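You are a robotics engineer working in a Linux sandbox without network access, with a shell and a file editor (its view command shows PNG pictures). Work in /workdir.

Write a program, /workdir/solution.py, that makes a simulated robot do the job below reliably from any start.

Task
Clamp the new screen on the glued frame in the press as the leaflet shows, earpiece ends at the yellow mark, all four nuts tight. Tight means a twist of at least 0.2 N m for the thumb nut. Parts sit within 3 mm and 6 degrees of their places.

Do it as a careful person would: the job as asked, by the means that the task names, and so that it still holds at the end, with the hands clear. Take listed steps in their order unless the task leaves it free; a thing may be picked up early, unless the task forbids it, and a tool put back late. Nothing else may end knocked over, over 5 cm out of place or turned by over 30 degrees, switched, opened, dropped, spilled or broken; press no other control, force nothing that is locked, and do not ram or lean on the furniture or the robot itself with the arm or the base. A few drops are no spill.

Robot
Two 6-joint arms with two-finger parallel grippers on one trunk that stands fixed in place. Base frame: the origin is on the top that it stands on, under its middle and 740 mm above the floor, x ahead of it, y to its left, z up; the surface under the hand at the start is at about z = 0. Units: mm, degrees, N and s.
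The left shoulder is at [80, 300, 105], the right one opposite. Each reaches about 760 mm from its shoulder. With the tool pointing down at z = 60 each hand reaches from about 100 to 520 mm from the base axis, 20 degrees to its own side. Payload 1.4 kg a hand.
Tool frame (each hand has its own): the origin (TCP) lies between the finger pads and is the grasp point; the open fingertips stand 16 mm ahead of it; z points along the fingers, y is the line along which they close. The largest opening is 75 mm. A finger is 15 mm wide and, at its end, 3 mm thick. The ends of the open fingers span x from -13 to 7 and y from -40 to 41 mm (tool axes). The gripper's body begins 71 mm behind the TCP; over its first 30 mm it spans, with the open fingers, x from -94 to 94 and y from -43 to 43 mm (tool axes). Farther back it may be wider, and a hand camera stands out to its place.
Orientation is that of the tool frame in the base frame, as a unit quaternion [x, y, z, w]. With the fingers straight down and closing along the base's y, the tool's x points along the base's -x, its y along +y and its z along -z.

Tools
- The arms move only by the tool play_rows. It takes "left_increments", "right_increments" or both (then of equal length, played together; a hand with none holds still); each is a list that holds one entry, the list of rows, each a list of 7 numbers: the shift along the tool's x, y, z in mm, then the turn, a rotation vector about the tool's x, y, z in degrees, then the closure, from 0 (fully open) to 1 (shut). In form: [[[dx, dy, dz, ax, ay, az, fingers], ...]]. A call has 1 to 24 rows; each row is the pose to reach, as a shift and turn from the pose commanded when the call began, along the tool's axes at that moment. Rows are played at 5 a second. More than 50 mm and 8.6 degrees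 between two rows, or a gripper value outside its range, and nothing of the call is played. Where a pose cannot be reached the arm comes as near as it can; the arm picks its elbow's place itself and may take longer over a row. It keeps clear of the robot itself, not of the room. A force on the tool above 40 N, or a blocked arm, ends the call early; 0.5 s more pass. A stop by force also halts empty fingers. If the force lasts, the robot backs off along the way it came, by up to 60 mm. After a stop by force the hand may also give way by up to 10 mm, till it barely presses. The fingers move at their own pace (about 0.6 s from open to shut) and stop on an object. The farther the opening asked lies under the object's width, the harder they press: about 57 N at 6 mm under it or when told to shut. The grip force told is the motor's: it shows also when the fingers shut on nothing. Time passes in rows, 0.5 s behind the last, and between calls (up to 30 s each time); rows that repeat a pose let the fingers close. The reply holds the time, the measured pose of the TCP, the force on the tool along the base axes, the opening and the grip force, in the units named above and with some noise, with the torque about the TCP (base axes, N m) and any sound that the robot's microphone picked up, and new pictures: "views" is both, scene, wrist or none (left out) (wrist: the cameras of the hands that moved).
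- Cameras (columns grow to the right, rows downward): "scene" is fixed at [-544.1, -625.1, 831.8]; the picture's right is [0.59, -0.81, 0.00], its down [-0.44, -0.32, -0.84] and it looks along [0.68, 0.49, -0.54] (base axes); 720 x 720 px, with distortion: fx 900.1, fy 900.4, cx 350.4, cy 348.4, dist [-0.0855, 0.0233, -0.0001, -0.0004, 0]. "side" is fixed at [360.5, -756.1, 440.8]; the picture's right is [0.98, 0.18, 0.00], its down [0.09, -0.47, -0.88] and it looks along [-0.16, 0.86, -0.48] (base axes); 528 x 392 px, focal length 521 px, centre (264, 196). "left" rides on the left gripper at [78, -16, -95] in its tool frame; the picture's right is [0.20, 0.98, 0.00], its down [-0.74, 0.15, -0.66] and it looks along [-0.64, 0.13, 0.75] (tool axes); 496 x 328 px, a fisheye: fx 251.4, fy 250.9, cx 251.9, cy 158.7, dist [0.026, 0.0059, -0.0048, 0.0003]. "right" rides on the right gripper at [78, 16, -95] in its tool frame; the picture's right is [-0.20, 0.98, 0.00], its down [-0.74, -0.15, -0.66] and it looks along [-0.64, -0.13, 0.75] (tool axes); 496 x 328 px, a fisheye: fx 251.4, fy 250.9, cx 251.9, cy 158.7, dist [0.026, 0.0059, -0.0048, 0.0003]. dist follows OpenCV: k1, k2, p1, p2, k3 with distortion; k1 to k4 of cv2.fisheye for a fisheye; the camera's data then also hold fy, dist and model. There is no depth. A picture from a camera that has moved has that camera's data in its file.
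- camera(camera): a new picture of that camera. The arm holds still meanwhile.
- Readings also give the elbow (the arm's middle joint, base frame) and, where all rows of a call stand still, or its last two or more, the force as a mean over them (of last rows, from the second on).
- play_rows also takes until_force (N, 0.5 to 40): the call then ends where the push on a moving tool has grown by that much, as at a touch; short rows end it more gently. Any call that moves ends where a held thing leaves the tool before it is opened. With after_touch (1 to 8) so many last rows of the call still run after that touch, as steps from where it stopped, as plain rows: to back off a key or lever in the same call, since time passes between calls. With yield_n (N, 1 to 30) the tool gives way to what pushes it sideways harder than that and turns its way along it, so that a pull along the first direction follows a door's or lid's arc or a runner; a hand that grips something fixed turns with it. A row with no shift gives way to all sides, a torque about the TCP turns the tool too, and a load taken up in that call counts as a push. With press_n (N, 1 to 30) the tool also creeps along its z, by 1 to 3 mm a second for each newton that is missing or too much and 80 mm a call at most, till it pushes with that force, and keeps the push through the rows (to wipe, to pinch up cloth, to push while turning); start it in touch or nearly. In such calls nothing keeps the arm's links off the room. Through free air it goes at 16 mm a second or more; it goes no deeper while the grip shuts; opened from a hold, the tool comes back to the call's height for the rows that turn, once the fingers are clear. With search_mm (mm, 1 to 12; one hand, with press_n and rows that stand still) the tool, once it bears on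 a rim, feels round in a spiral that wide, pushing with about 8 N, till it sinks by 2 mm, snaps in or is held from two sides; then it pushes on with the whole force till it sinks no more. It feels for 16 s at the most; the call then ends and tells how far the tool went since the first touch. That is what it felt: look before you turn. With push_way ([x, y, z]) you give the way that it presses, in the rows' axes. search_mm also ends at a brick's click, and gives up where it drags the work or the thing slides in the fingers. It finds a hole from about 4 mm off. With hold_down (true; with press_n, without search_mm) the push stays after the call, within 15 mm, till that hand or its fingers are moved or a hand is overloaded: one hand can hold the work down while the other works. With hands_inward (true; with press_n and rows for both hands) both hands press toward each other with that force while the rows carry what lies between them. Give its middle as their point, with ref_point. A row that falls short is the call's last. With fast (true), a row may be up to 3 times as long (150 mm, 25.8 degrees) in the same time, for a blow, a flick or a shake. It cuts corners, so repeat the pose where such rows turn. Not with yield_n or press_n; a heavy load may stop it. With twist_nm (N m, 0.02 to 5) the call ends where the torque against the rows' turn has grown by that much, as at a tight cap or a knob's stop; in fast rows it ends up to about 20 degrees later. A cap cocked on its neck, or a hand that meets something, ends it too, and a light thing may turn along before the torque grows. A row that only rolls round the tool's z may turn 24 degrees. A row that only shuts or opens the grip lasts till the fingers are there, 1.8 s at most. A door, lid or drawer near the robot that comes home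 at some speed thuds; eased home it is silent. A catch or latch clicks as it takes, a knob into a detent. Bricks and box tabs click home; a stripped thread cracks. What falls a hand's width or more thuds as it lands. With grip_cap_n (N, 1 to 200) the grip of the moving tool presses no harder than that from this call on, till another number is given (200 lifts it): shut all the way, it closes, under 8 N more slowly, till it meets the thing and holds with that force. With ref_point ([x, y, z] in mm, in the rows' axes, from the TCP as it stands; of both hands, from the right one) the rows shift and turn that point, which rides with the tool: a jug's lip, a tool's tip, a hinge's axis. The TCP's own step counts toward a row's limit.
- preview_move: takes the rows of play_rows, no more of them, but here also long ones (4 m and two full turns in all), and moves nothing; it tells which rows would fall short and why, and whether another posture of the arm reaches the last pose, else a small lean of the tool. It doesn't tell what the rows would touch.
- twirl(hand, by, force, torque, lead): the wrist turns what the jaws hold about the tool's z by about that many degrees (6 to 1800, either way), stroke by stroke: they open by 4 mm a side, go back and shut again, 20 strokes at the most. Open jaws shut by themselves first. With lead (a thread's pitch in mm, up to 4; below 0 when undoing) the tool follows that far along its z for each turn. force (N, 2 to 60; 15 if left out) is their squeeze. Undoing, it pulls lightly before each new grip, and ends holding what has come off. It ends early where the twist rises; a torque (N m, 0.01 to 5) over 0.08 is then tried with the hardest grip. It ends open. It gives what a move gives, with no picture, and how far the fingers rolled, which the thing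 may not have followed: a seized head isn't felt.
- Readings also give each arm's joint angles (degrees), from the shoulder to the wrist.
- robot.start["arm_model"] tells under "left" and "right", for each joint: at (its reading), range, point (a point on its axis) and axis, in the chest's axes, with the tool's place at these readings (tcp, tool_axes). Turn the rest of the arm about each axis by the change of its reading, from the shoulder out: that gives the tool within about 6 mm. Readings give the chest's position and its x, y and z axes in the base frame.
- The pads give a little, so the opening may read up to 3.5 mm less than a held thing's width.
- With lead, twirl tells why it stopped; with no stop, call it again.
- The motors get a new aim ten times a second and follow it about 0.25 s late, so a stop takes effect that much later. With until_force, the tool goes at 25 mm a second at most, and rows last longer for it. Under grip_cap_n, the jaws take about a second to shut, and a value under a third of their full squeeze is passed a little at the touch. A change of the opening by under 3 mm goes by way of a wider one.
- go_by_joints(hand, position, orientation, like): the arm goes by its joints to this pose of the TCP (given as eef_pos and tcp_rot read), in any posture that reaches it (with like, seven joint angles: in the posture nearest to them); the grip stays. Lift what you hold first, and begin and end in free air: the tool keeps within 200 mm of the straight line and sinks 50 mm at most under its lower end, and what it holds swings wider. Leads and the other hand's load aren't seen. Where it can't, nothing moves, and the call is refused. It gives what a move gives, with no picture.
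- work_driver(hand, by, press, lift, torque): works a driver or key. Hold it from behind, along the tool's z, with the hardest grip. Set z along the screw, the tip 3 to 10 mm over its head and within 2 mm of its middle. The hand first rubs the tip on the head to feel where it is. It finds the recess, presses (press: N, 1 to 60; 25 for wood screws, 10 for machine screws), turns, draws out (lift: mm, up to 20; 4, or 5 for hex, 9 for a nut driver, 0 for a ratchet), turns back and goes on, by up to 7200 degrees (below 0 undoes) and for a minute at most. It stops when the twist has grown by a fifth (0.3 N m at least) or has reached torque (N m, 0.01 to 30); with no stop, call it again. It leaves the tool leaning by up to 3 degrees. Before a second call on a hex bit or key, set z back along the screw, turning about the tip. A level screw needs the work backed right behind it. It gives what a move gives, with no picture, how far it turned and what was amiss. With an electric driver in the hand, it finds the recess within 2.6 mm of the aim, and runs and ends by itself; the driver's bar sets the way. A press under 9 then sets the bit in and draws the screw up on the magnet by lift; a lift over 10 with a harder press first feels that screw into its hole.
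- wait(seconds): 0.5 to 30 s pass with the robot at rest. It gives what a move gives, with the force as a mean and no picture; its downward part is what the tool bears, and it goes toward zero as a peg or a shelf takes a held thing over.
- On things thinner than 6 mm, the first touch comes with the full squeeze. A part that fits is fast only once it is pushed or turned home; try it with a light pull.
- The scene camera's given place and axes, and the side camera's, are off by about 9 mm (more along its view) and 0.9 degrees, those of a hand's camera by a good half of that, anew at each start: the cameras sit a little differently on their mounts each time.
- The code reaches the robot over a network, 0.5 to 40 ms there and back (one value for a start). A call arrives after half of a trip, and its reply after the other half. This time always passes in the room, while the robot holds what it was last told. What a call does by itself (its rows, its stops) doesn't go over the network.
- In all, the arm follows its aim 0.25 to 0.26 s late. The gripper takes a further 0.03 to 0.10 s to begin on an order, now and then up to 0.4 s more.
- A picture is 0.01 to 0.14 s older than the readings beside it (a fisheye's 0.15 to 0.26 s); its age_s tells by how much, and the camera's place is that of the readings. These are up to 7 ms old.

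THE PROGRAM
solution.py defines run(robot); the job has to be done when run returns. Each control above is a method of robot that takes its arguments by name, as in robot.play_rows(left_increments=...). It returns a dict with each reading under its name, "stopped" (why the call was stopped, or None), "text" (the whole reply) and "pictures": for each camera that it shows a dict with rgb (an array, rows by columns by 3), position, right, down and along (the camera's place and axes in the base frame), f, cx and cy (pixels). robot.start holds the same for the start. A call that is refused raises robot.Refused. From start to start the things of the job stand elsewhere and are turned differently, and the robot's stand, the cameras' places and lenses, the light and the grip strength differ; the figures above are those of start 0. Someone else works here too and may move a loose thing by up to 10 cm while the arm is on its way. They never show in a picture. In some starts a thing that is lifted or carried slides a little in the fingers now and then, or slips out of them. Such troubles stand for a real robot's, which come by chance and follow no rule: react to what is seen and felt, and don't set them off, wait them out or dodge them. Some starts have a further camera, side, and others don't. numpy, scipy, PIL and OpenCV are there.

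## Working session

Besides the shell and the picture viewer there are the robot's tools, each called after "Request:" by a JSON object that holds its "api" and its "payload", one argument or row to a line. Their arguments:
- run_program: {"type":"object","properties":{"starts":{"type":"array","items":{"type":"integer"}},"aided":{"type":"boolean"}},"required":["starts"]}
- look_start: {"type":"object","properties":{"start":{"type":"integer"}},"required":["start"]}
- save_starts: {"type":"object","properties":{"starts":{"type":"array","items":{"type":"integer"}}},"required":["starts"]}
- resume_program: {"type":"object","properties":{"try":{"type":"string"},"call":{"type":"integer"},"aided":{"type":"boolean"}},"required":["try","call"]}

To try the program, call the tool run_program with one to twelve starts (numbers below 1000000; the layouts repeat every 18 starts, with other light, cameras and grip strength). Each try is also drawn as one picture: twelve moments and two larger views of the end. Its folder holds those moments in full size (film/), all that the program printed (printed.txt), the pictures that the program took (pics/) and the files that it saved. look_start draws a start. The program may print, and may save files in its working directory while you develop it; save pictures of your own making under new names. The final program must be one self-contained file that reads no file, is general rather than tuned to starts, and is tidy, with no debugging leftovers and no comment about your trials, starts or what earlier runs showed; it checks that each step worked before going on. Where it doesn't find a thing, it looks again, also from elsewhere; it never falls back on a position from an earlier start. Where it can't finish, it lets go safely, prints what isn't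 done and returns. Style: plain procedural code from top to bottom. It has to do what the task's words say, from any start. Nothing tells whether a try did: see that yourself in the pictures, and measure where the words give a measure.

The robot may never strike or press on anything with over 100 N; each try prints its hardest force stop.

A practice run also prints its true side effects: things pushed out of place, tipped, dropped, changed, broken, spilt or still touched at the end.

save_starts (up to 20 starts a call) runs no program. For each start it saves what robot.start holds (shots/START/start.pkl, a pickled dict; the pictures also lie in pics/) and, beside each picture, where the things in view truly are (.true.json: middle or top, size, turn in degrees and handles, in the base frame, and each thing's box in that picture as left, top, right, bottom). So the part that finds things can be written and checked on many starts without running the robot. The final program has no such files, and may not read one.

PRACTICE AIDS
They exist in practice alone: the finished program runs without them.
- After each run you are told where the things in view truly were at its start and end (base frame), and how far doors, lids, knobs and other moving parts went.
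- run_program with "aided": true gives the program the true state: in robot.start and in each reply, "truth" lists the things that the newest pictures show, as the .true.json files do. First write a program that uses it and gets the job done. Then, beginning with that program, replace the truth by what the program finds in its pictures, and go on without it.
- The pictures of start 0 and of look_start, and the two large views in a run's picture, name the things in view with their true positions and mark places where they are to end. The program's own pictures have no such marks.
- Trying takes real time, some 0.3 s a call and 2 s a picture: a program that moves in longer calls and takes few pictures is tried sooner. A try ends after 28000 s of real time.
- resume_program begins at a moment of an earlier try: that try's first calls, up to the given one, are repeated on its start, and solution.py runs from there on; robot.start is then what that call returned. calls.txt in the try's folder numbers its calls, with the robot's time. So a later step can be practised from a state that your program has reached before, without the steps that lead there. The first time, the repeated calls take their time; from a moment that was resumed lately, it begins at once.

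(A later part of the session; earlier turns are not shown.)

View /workdir/v/a.png

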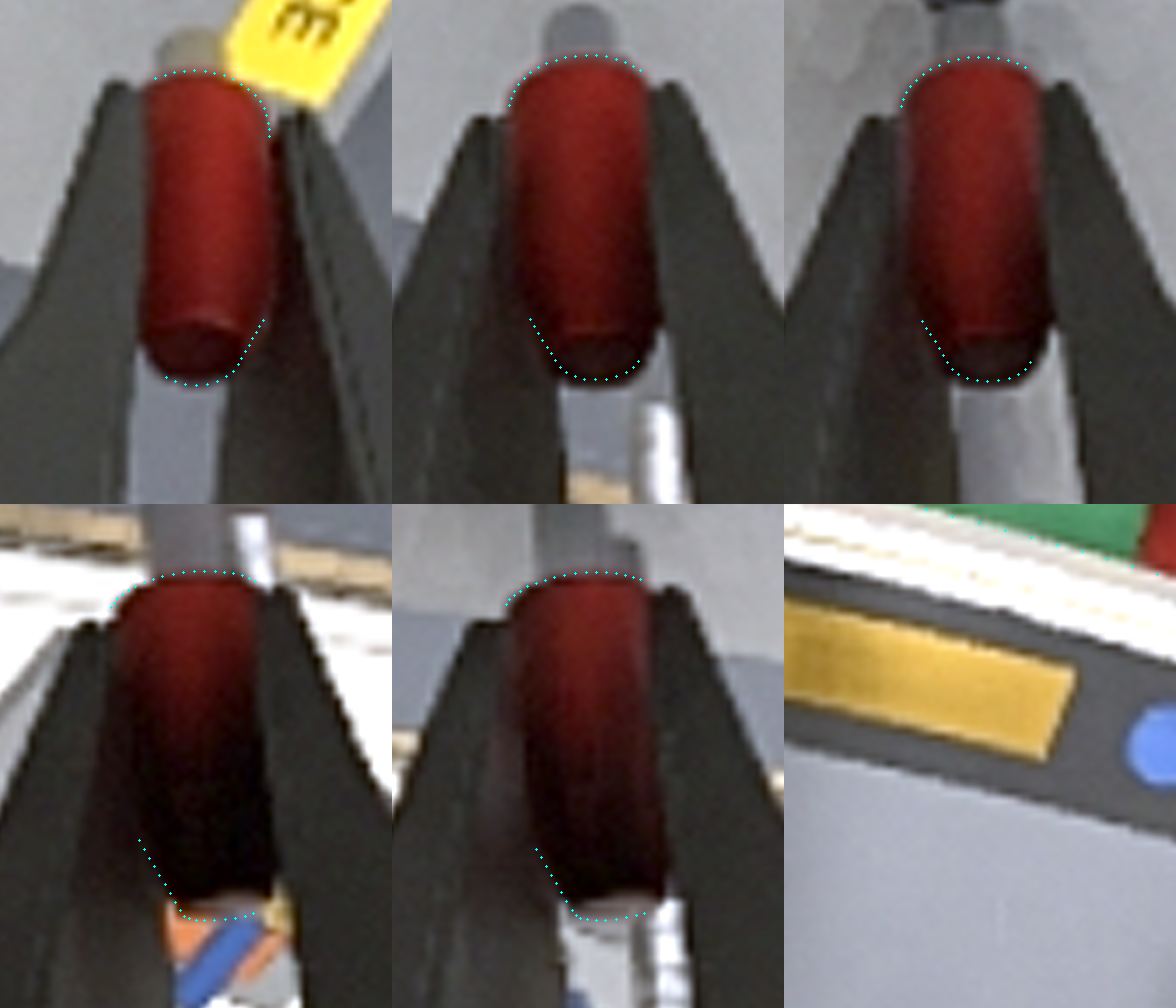

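```bash
cd /workdir && ls && wc -l src/*.py && cat src/a_geometry.py src/c_motion.py
```

```text
build.py
dv.py
ex.py
kin.py
lib.py
m_dev.py
m_exp.py
m_survey.py
mont.py
off.py
old
pics
runs
shots
solution.py
src
start0
sub.py
summ.py
t20.py
t21.py
t22.py
t23.py
t24.py
t25.py
t26.py
t27.py
t28.py
t29.py
t30.py
t31.py
t32.py
t33.py
t34.py
t40.py
t41.py
t42.py
t43.py
t44.py
t45.py
v
vis.py
  176 src/a_geometry.py
  388 src/b_vision.py
   76 src/c_motion.py
  274 src/d_parts.py
  193 src/e_planning.py
  239 src/f_handling.py
   86 src/h_job.py
   15 src/y_debug.py
 1447 total
"""Clamp a new screen on a glued frame in the screen press.

All work is done in the frame of the press: origin on the table under the middle of its base plate, y toward the
yellow mark, z up. Units are mm, radians (degrees where said), N and N m. Poses are 4 x 4 matrices.
"""
import cv2
import numpy as np
from scipy.spatial.transform import Rotation
import pickle, time  #D
def log(tag, **k):  #D
    with open('log.pkl', 'ab') as f: pickle.dump(dict(tag=tag, **k), f)  #D
def note(*a):  #D
    with open('notes.txt', 'a') as f: print(*[np.round(x, 2) if isinstance(x, (np.ndarray, float)) else str(x).replace('np.float64', '') for x in a], file=f)  #D
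np.set_printoptions(precision=2, suppress=True, linewidth=200)  #D


class Record:
    """A bundle of named values."""

    def __init__(self, **values):
        self.__dict__.update(values)


class Setback(Exception):
    """A step did not go as it should; the message says how."""


# ---------------------------------------------------------------- poses

UP = np.array([0.0, 0.0, 1.0])


def shift(*offset):
    """Translation by three numbers or by (an array of) vectors."""
    offset = np.asarray(offset if len(offset) == 3 else offset[0], float)
    pose = np.tile(np.eye(4), offset.shape[:-1] + (1, 1))
    pose[..., :3, 3] = offset
    return pose


def turn(axis, angle):
    """Rotation about the axis 'x', 'y' or 'z' by (an array of) angles."""
    i, j = {'x': (1, 2), 'y': (2, 0), 'z': (0, 1)}[axis]
    pose = np.tile(np.eye(4), np.shape(angle) + (1, 1))
    pose[..., i, i] = pose[..., j, j] = np.cos(angle)
    pose[..., j, i] = np.sin(angle)
    pose[..., i, j] = -np.sin(angle)
    return pose


def twist(step):
    """Pose of a shift and a rotation vector, given as six numbers."""
    step = np.asarray(step, float)
    pose = shift(step[..., :3])
    pose[..., :3, :3] = Rotation.from_rotvec(step[..., 3:].copy()).as_matrix()
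    return pose


def step_between(start, end):
    """The six numbers that lead from one pose to another, along the axes of the first."""
    change = inverse(start) @ end
    return np.concatenate([change[..., :3, 3], Rotation.from_matrix(change[..., :3, :3]).as_rotvec()], -1)


def inverse(pose):
    return np.linalg.inv(pose)


def apply(pose, points):
    return np.asarray(points, float) @ np.swapaxes(pose[..., :3, :3], -1, -2) + pose[..., None, :3, 3]


def unit(vectors):
    return vectors / np.maximum(np.linalg.norm(vectors, axis=-1, keepdims=True), 1e-9)


def heading_of(pose):
    return np.arctan2(-pose[0, 1], pose[1, 1])


def pointing(yaw, tilt):
    """Tool axes with the fingers down, then tipped by tilt toward the heading yaw (both in degrees)."""
    return turn('z', np.radians(yaw)) @ turn('y', np.pi - np.radians(tilt))


# ---------------------------------------------------------------- the arms

UPPER_ARM, FOREARM, WRIST, FOREARM_BEND = 264.0, 252.25, 74.0, np.radians(13.76)
TCP_FROM_WRIST = np.array([44.0, 0.0, 166.3])
JOINT_LOW = np.radians([-140, -88, 2, -88, -88, -118])
JOINT_HIGH = np.radians([140, 118, 175, 88, 88, 118])
FRICTION_LAG = np.radians([0.25, 0.7, 0.65, 0.45, 0.42, 0.42])   # how far each joint trails its command


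def forward(arm, joints):
    """Pose of the TCP in the robot's base frame, as the motors have it."""
    swing, shoulder, elbow, bend, side, roll = np.moveaxis(joints, -1, 0)
    pitches = np.stack([shoulder, shoulder + elbow - FOREARM_BEND, shoulder + elbow + bend], -1)
    lengths = [UPPER_ARM, FOREARM, WRIST]
    wrist = np.stack([20 + np.sin(pitches) @ lengths, 0 * swing, 105 + np.cos(pitches) @ lengths], -1)
    return (shift(60, 300 * arm.side, 0) @ turn('z', swing) @ shift(wrist) @ turn('y', pitches[..., 2])
            @ turn('x', side) @ turn('z', roll) @ shift(TCP_FROM_WRIST))


def backward(arm, pose):
    """Joint angles for a pose of the TCP in the robot's base frame."""
    wrist = pose[..., :3, 3] - pose[..., :3, :3] @ TCP_FROM_WRIST - [60, 300 * arm.side, 105]
    swing = np.arctan2(wrist[..., 1], wrist[..., 0])
    axes = turn('z', -swing) @ pose
    pitch = np.arctan2(axes[..., 0, 2], axes[..., 2, 2]) % (2 * np.pi)
    out = np.hypot(wrist[..., 0], wrist[..., 1]) - 20 - WRIST * np.sin(pitch)
    up = wrist[..., 2] - WRIST * np.cos(pitch)
    fold = np.arccos(np.clip((out ** 2 + up ** 2 - UPPER_ARM ** 2 - FOREARM ** 2) / (2 * UPPER_ARM * FOREARM), -1, 1))
    shoulder = np.arctan2(out, up) - np.arctan2(FOREARM * np.sin(fold), UPPER_ARM + FOREARM * np.cos(fold))
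    elbow = fold + FOREARM_BEND
    return np.stack([swing, shoulder, elbow, pitch - shoulder - elbow, -np.arcsin(np.clip(axes[..., 1, 2], -1, 1)),
                     np.arctan2(axes[..., 1, 0], axes[..., 1, 1])], -1)


def joint_room(joints):
    """Degrees by which the tool can still be turned before a joint is at its limit or the arm is stretched."""
    room = np.degrees(np.minimum(joints - JOINT_LOW, JOINT_HIGH - joints).min(-1))
    return np.minimum(room, 130 * (1 - np.cos(np.maximum(joints[..., 2] - FOREARM_BEND, 0) / 2)) - 0.5)


# The true tool differs from the reading by joint offsets (6), sag under weight (4), the place of the arm's foot (6)
# and the seat of the gripper (6). These are the sizes to expect.
ERROR_SPREAD = np.concatenate([np.radians([3, 3, 3, 3, 3, 3, 1, 1, 1, 1]), [60, 60, 2], np.radians([0.4, 0.4, 8]),
                               [1.5, 1.5, 1.5], np.radians([0.5, 0.5, 0.5])])


def joint_error(joints, error):
    shoulder, elbow, bend, side = np.moveaxis(joints[..., 1:5], -1, 0)
    upper, fore, hand = np.sin(shoulder), np.sin(shoulder + elbow - FOREARM_BEND), np.sin(shoulder + elbow + bend)
    load = np.stack([0 * side, upper + 0.6 * fore + 0.3 * hand, fore + 0.5 * hand, hand, np.sin(side), 0 * side], -1)
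    return error[:6] + load * np.concatenate([[0], error[6:10], [0]])


def modelled_pose(arm, joints, error):
    return twist(error[10:16]) @ arm.base @ forward(arm, joints + joint_error(joints, error)) @ twist(error[16:])


def local_error(arm, joints):
    """What the model missed at the arm's last sight of the press, fading with the distance from that posture."""
    nearness = np.exp(-np.sum((joints - arm.sighted) ** 2, -1) / (2 * np.radians(15) ** 2))
    return twist(nearness[..., None] * arm.missed)


def true_pose(arm, joints):
    """Pose of the TCP in the frame of the press for these joint readings."""
    return modelled_pose(arm, joints, arm.error) @ local_error(arm, joints)


def joints_for(arm, pose):
    """Joint readings at which the TCP truly has this pose."""
    pose = inverse(twist(arm.error[10:16]) @ arm.base) @ pose
    joints = backward(arm, pose)
    joints = joints - joint_error(joints, arm.error)
    joints = backward(arm, pose @ inverse(twist(arm.error[16:]) @ local_error(arm, joints)))
    return joints - joint_error(joints - arm.error[:6], arm.error)


def learn_arm_error(arm):
    """Fit the error model to all sights of the press that this arm has had."""
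    joints, poses, scales = (np.array(column) for column in zip(*arm.sights))
    scaled = arm.error / ERROR_SPREAD
    for _ in range(3):
        trials = scaled + np.vstack([0 * scaled, 1e-4 * np.eye(len(scaled))])
        misses = np.array([step_between(modelled_pose(arm, joints, trial * ERROR_SPREAD), poses) for trial in trials])
        misses = np.einsum('tni,nij->tnj', misses, scales)
        squares = (misses[0] ** 2).sum(1)
        weight = np.repeat(1 / (1 + squares / max(15, np.median(squares))), 6)
        slope = (misses[1:] - misses[0]).reshape(len(scaled), -1) / 1e-4
        scaled = scaled - np.linalg.solve(slope * weight @ slope.T + np.eye(len(scaled)),
                                          slope * weight @ misses[0].ravel() + scaled)
    arm.error = scaled * ERROR_SPREAD


# ---------------------------------------------------------------- moving

ARMS = [new_arm('left', 1), new_arm('right', -1)]


def take_readings(reply):
    for arm in ARMS:
        pose = shift(reply[arm.name + '_eef_pos'])
        pose[:3, :3] = Rotation.from_quat(reply[arm.name + '_tcp_rot']).as_matrix()
        arm.joints = backward(arm, pose)
        arm.opening = reply[arm.name + '_gripper_width']
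        arm.force = np.array(reply[arm.name + '_ft_force'], float)
        arm.torque = np.array(reply[arm.name + '_ft_torque'], float)
    arm.time = reply['t']  #D
    return reply


def restart_rows(robot, arm, joints):
    """Go to these joint angles by an absolute move, so that the pose from which rows count is known."""
    joints = np.clip(joints, JOINT_LOW + 0.02, JOINT_HIGH - 0.02)
    pose = forward(arm, joints)
    take_readings(robot.go_by_joints(hand=arm.name, position=pose[:3, 3].tolist(),
                                     orientation=Rotation.from_matrix(pose[:3, :3]).as_quat().tolist()))
    arm.command = joints


def play(robot, arm, postures, closure=None, may_stop=False, **options):
    """Command these postures, as a rule one a row, and give the reply. Raises Setback where the robot stops early."""
    postures = np.clip(postures, JOINT_LOW + 0.005, JOINT_HIGH - 0.005)
    postures = np.vstack([between(arm, start, end, 49) for start, end in zip([arm.command, *postures], postures)])
    if closure is not None:
        arm.closure = closure
    for first in range(0, len(postures), 24):
        steps = step_between(forward(arm, arm.command), forward(arm, postures[first:first + 24]))
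        rows = np.column_stack([steps[:, :3], np.degrees(steps[:, 3:]), np.full(len(steps), arm.closure)])
        reply = take_readings(robot.play_rows(**{arm.name + '_increments': [rows.tolist()]}, **options))
        arm.command = postures[first:first + 24][-1]
        log('play', h=arm.name, cmd=arm.command, q=arm.joints, F=arm.force, M=arm.torque, w=arm.opening, t=reply['t'], text=reply['text'], truth=reply.get('truth'), T=true_pose(arm, arm.joints))  #D
        if reply['stopped'] or 'press_n' in options:
            note('  stop:', reply['stopped'], [l for l in reply['text'].splitlines() if 'since' in l or 'sound' in l or 'hear' in l])  #D
            restart_rows(robot, arm, arm.joints + arm.droop)
            if not may_stop:
                raise Setback(f"the {arm.name} arm stopped: {reply['stopped']}")
            break
    return reply


def between(arm, start, end, stride):
    """Postures that lead from one posture to another in rows of at most stride mm, with an easy start and end."""
    for count in range(1, 200):
        share = np.arange(count + 1) / count
        postures = start + (end - start) * (share - 0.6 * np.sin(2 * np.pi * share) / (2 * np.pi))[:, None]
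        poses = forward(arm, postures)
        steps = step_between(poses[:-1], poses[1:])
        if np.linalg.norm(steps[:, :3], axis=1).max() < stride and np.linalg.norm(steps[:, 3:], axis=1).max() < 0.142:
            return postures[1:]


def glide(robot, arm, *stations, stride=40.0, closure=None):
    """Move through these postures by the joints."""
    legs = [between(arm, start, end, stride) for start, end in zip((arm.command,) + stations, stations)]
    play(robot, arm, np.vstack(legs), closure)


def look(robot, arm):
    """A picture from the arm's camera, taken at rest."""
    picture = play(robot, arm, [arm.command], views='wrist')['pictures'][arm.name]
    log('pic', h=arm.name, q=arm.joints, w=arm.opening, pic={k: v for k, v in picture.items() if k != 'rgb'}, cam=true_pose(arm, arm.joints) @ arm.mount, mount=arm.mount, balance=arm.balance, held=arm.held and (arm.held.kind.name, arm.held.pose), state=snapshot(), sig=picture['rgb'][100, 100:140].copy())  #D
    return make_view(arm, picture)


def mirrored(arm, degrees):
    """A posture of the left arm, or its mirror image for the right one."""
    return np.radians(degrees) * [arm.side, 1, 1, 1, arm.side, arm.side]
```

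```bash
cd /workdir && cat src/f_handling.py src/h_job.py
```

```text
# ---------------------------------------------------------------- getting about

PARKED = (45, 0, 95, 80, 0, 0)
# A dying wiggle works each joint to the middle of its friction.
WIGGLE = np.outer([1.6, -1.4, 1.2, -1, 0.8, -0.6, 0.3, 0], [1, 1, -1, 1, 1, 1] * FRICTION_LAG)


def closure_for(width):
    return float(np.clip(1 - width / 75, 0, 1))


def tool_pose(arm):
    return true_pose(arm, arm.joints)


def raised(arm, joints, rise):
    """A posture with the tool that much higher, leaning where the wrist cannot keep it as it is."""
    lifted = joints_for(arm, shift(rise * UP) @ true_pose(arm, joints))
    return np.clip(lifted, JOINT_LOW + 0.03, JOINT_HIGH - 0.03)


def travel(robot, arm, target, closure=None):
    """Go to a posture by the lowest way that is clear of everything."""
    heights = widened(obstacle_maps()[-1], 12)
    points = gripper_points(arm.opening, arm)
    if arm.held:
        points = np.vstack([points, solid(arm.held)])
    ways = []
    for tucked in (False, True):
        for rise in (0, 25, 50, 80, 120):
            ends = [raised(arm, joints, rise) for joints in (arm.command, target)]
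            middle = [np.array([end[0], -0.1, 1.6, 1.35, end[4], end[5]]) for end in ends] if tucked else []
            stations = [ends[0], *middle, ends[1]]
            path = np.vstack([between(arm, start, end, 20) for start, end in zip(stations, stations[1:])])
            placed = apply(true_pose(arm, path), points)
            gap = (placed[..., 2] - height_at(heights, placed)).min()
            ways.append((max(0, 18 - gap) + 0.01 * rise + 2 * tucked, (stations if rise else middle) + [target]))
    shortfall, stations = min(ways, key=lambda way: way[0])
    note('  travel', arm.name, shortfall, len(stations))  #D
    glide(robot, arm, *stations, stride=35.0, closure=closure)


def line_to(arm, pose, stride):
    """Commands that take the tool straight to a pose, ahead of the joints by their friction."""
    start = tool_pose(arm)
    step = step_between(start, pose)
    count = int(max(np.linalg.norm(step[:3]) / stride, np.linalg.norm(step[3:]) / 0.08)) + 1
    line = joints_for(arm, start @ twist(np.outer(np.arange(1, count + 1) / count, step)))
    if joint_room(line[-1]) < -0.3:
        raise Setback(f'the {arm.name} arm does not reach there')
    return line + arm.droop, np.clip(line[-1] - arm.joints, -FRICTION_LAG, FRICTION_LAG)


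def slide(robot, arm, pose, stride=15.0):
    """Move straight to a pose and wiggle there; gives what is left of the way, along the axes of the press."""
    line, lead = line_to(arm, pose, stride)
    play(robot, arm, np.vstack([line[:-1] + lead, line[-1] + WIGGLE]))
    return pose[:3, 3] - tool_pose(arm)[:3, 3]


def settle(robot, arm, pose, within=0.7):
    """Come to rest at a pose in free air, and learn how far the joints droop there."""
    for _ in range(3):
        miss = slide(robot, arm, pose)
        arm.droop = arm.droop + 0.5 * np.clip(joints_for(arm, pose) - arm.joints, -FRICTION_LAG, FRICTION_LAG)
        note('  settle', miss, np.degrees(arm.droop))  #D
        if np.linalg.norm(miss) < within:
            break


def withdraw(robot, arm, rise=HOVER):
    line = np.array([raised(arm, arm.joints, height) for height in np.linspace(0, rise, int(rise / 10) + 2)[1:]])
    play(robot, arm, line + arm.droop + np.clip(line[-1] - arm.joints, -FRICTION_LAG, FRICTION_LAG))


def set_jaws(robot, arm, width, **options):
    play(robot, arm, [arm.command] * 3, closure_for(width), **options)


# ---------------------------------------------------------------- close looks

def observe(robot, arm, of=None):
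    """Look, and correct by it the arm's bearings and the pose of what the hand holds. of: a part to be fitted next."""
    view = look(robot, arm)
    view.heights = widened(table_map(), 1.5)
    if arm.held:
        arm.held.seen = fit_held(arm, view)
        blank_out(view, view.free, outline(apply(inverse(arm.mount), solid(arm.held)), np.zeros(3)), 4)
    good = take_bearings(view)
    note('  bearings', good, view.fit.matched, view.fit.sighted, arm.missed[:3], np.degrees(arm.missed[3:]))  #D
    view.heights = widened(table_map(of), 1.5) if of else view.heights
    return view


def behind_fingers(points, eye, opening):
    """Which of these points, in tool axes, a finger hides from the eye."""
    x, y, z = np.moveaxis(points[:, None] + unit(eye - points)[:, None] * np.arange(2, 70, 1.5)[:, None], -1, 0)
    inside = (z < 17) & (x < 6.5) & (x > np.interp(z, FINGER_DEPTH, FINGER_BACK) - 1)
    across = np.abs(y) - opening / 2
    return np.any(inside & (across > -0.3) & (across < np.interp(z, FINGER_DEPTH, FINGER_THICKNESS) + 1), 1)


def fit_held(arm, view):
    """Find how the part in the hand lies: it can have slid along the pads and turned about their axis."""
    part, pads = arm.held, shift(-2, 0, 10)
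    seat = inverse(pads) @ squared(part.kind, part.pose)

    def edges(view, transform):
        return [(apply(seat, points), directions @ seat[:3, :3].T, cue,
                 clear & ~behind_fingers(apply(arm.mount @ transform @ seat, points), arm.mount[:3, 3], arm.opening))
                for points, directions, cue, clear in part_edges(part.kind, view, transform @ seat)]

    def fitted(guess, spread, reaches):
        return fit_pose(guess, spread, [view], lambda view, poses: inverse(arm.mount) @ poses, edges, reaches, whole=True)

    fit = fitted(pads, [1, 0.25, 0.7, 0.005, 0.012, 0.005], (5, 3, 2, 2))
    slid = max((fitted(pads @ twist([x, 0, z, 0, angle, 0]), [3, 0.25, 3, 0.005, 0.12, 0.005], (10, 6, 4, 3, 2))
                for x, z, angle in [(0, 0, 0), (0, 4, 0), (0, 0, 0.2), (0, 0, -0.2), (4, 0, 0), (-4, 0, 0)]), key=lambda fit: fit.score)
    note('  held', fit.matched, fit.sighted, fit.score, step_between(pads, fit.pose) * [1, 1, 1, 57, 57, 57], 'slid', slid.score, step_between(pads, slid.pose) * [1, 1, 1, 57, 57, 57])  #D
    if slid.score > max(fit.score + 0.15, 0.55) and slid.matched > 20:
        fit = slid
    if fit.share > 0.45:
        part.pose = fit.pose @ seat
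    return fit.share > 0.45


# ---------------------------------------------------------------- taking and placing

def hover_over(arm, pose):
    return joints_for(arm, shift(HOVER * UP) @ pose)


def take(robot, plan):
    """Look at a part from close by, plan anew by that look, grasp it and lift it. Gives the plan that was followed."""
    arm, part, kind = plan.arm, plan.part, plan.part.kind
    views = []
    for _ in range(4):
        travel(robot, arm, hover_over(arm, plan.pose @ plan.grasp), closure_for(open_width(kind)))
        views.append(observe(robot, arm, part))
        fit = best_fit(kind, part.pose[:2, 3], heading_of(part.pose), views, floor_map(), (14, 9, 6, 4, 3, 2))
        note('  close fit', fit and (fit.pose[:3, 3] - part.pose[:3, 3]), fit and (round(fit.score, 2), round(fit.colour, 2), round(fit.pose[2, 2], 2)))  #D
        if not fit or fit.score < 0.4 or fit.colour < 0.35:
            TABLE.mistaken.append(part)
            raise Setback(f'the {kind.name} is not where it was')
        part.pose = fit.pose
        plan = plan_move(part, [arm])
        if not plan:
            return None
        if np.abs(hover_over(arm, plan.pose @ plan.grasp) - arm.joints).max() < 0.25:
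            break
    tool = plan.pose @ plan.grasp
    slide(robot, arm, shift(22 * UP) @ tool)
    settle(robot, arm, tool, 1.3)
    before = inverse(tool_pose(arm)) @ plan.pose
    set_jaws(robot, arm, 0)
    note('  grip', arm.opening, arm.force)  #D
    if not grips(arm, kind):
        set_jaws(robot, arm, open_width(kind))
        raise Setback(f'the fingers missed the {kind.name}')
    TABLE.loose.remove(part)
    arm.held = Record(kind=kind, pose=squared(kind, before))
    withdraw(robot, arm)
    return plan


def grips(arm, kind):
    return abs(arm.opening + 1.4 - kind.width) < 3


def squared(kind, pose):
    """How a part that lay at this pose in the tool's frame lies once the jaws have lined it up."""
    across = pose[:3, :3].T @ [0, 1, 0]
    aim = unit(across * ([1, 1, 0] if kind.round else [1, 0, 0]))
    lined_up = pose @ twist([0, 0, 0, *np.cross(aim, across)])
    return shift(0, -lined_up[1, 3], 0) @ lined_up


def let_go(robot, arm, gap=7):
    """Take the load off the part, open the fingers and draw them up."""
    play(robot, arm, [arm.joints + arm.droop])
    set_jaws(robot, arm, arm.held.kind.width + gap)
    arm.held = None
    withdraw(robot, arm)


def holding_at(arm, pose, height):
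    """The tool's pose that puts the held part so high over a pose."""
    return shift(height * UP) @ pose @ inverse(arm.held.pose)


def set_down(robot, arm):
    """Put the held part on a spare place."""
    kind, maps = arm.held.kind, obstacle_maps()
    cost, pose = best_rest(arm, kind, inverse(arm.held.pose), maps, spare_places(kind, maps))
    note('  set down', cost, pose is not None and pose[:3, 3], pose is not None and pose[2, 2])  #D
    if not np.isfinite(cost):
        raise Setback(f'there is no place to set the {kind.name} down')
    travel(robot, arm, joints_for(arm, holding_at(arm, pose, HOVER)))
    observe(robot, arm)
    settle(robot, arm, holding_at(arm, pose, 5), 1.0)
    slide(robot, arm, holding_at(arm, pose, -1.5), 2.0)
    let_go(robot, arm, 12)
    TABLE.loose.append(Record(kind=kind, pose=pose))


ENTRY = {PEG: 10, PAD: 24, FRAME: 18, SCREEN: 11, PLATE: 7, BAR: 24, SPACER: 14, NUT: 5}   # way from first touch to seat


def place(robot, arm):
    kind, entry = arm.held.kind, ENTRY[arm.held.kind]
    cost, goal, seat = best_seat(arm, kind, inverse(arm.held.pose), obstacle_maps())
    note('  goal', goal[:3, 3], cost)  #D
    if not np.isfinite(cost):
        raise Setback(f'the {kind.name} cannot be put in the press as it is held')
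    travel(robot, arm, joints_for(arm, holding_at(arm, seat, HOVER)))
    observe(robot, arm)
    slide(robot, arm, holding_at(arm, seat, entry + 6))
    observe(robot, arm)
    settle(robot, arm, holding_at(arm, seat, entry + 3), 0.7)
    if kind is NUT:
        return
    left = slide(robot, arm, holding_at(arm, seat, entry - 7), 3.0)
    note('  entered', left, arm.force)  #D
    if left[2] < -3:
        look(robot, arm)  #D
        play(robot, arm, [arm.command] * 3, may_stop=True, press_n=6, search_mm=4, push_way=(-tool_pose(arm)[2, :3]).tolist())
    left = slide(robot, arm, holding_at(arm, seat, -2), 5.0)
    note('  seated', left, arm.force)  #D
    look(robot, arm)  #D
    if left[2] < -6:
        raise Setback(f'the {kind.name} did not go home')
    let_go(robot, arm)
    part = Record(kind=kind, pose=goal)
    TABLE.placed.append(part)
    view = observe(robot, arm, part)
    fit = fit_part(kind, goal, [2, 2, 1, 0.02, 0.02, 0.03], [view], (8, 6, 4, 3, 2))
    note('  placed', fit.pose[:3, 3] - goal[:3, 3], fit.score, fit.sighted, fit.colour)  #D


# ---------------------------------------------------------------- the job

SURVEY = [(45, 0, 95, 80, 10, -50), (35, 5, 95, 75, 20, -65), (25, 10, 90, 75, 25, -60), (20, -5, 100, 70, 0, -55),
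          (-5, 15, 85, 75, 30, -80), (-5, 0, 95, 75, 20, -90), (-20, -5, 100, 75, 5, -95), (-10, 5, 90, 65, 0, 20),
          (-40, 15, 75, 70, 0, 0), (-70, 5, 95, 80, -20, 70)]
READY = (10, 5, 90, 65, 0, 0)


def park(robot, arm):
    if np.abs(arm.command - mirrored(arm, PARKED)).max() > 0.01:
        travel(robot, arm, mirrored(arm, PARKED))


def survey_postures(arm, round_number):
    """Where an arm looks from; each round a little differently."""
    change = np.array([7, 2, -4, 0, 8, 15]) * np.sin(round_number * np.array([2.0, 1.1, 1.1, 0, 4.0, 5.0]))
    return [mirrored(arm, posture + change) for posture in SURVEY]


def prepare(robot):
    """Calibrate the hand cameras and the arms, and find the press, the leaflet and the parts."""
    take_readings(robot.start)
    views = []
    for arm in ARMS:
        restart_rows(robot, arm, mirrored(arm, READY))
        glide(robot, arm, backward(arm, shift(380, 400 * arm.side, 260) @ pointing(25 * arm.side, 60)))
        fingers = [look(robot, arm)]
        set_jaws(robot, arm, 25)
        arm.mount = calibrate_mount(arm, fingers + [look(robot, arm)]).pose
        for round_number in range(3):
            own = []
            for posture in survey_postures(arm, round_number):
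                glide(robot, arm, posture, closure=0)
                own.append(look(robot, arm))
            glide(robot, arm, mirrored(arm, READY), mirrored(arm, PARKED))
            if calibrate_arm(arm, own):
                break
        else:
            raise Setback('the press is not to be seen')
        views += own
    find_leaflet(views)
    find_parts(views)


def survey(robot, round_number):
    """Look the whole table over again."""
    views = []
    for arm in ARMS:
        park(robot, arm)
    for arm in ARMS:
        for posture in survey_postures(arm, round_number):
            glide(robot, arm, posture, closure=0)
            views.append(observe(robot, arm))
            views[-1].heights = None
        glide(robot, arm, mirrored(arm, READY), mirrored(arm, PARKED))
    find_parts(views)


def install(robot, kind):
    """Move one part of this kind a step nearer to its place: into the press, or to where it is easier to take."""
    parts = [part for part in TABLE.loose if part.kind is kind]
    plan = cheapest(plan_direct(part, ARMS, obstacle_maps(part)) for part in parts)
    plan = plan_move(plan.part, ARMS) if plan else cheapest(plan_move(part, ARMS) for part in parts)
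    if not plan:
        raise Setback(f'no {kind.name} is within reach' if parts else f'no {kind.name} is to be seen')
    arm = plan.arm
    note(kind.name, arm.name, plan.pose[:3, 3], plan.direct, plan.cost, np.degrees(np.arccos(-plan.grasp[2, 2])))  #D
    for other in ARMS:
        if other is not arm:
            park(robot, other)
    plan = take(robot, plan)
    if plan:
        (place if plan.direct else set_down)(robot, arm)


def free_hands(robot):
    """Lift the hands out of the work, and set down what they still hold."""
    for arm in ARMS:
        if np.abs(arm.command - mirrored(arm, PARKED)).max() > 0.01:
            withdraw(robot, arm)
        if arm.held and grips(arm, arm.held.kind):
            observe(robot, arm)
            set_down(robot, arm)
        arm.held = None
```

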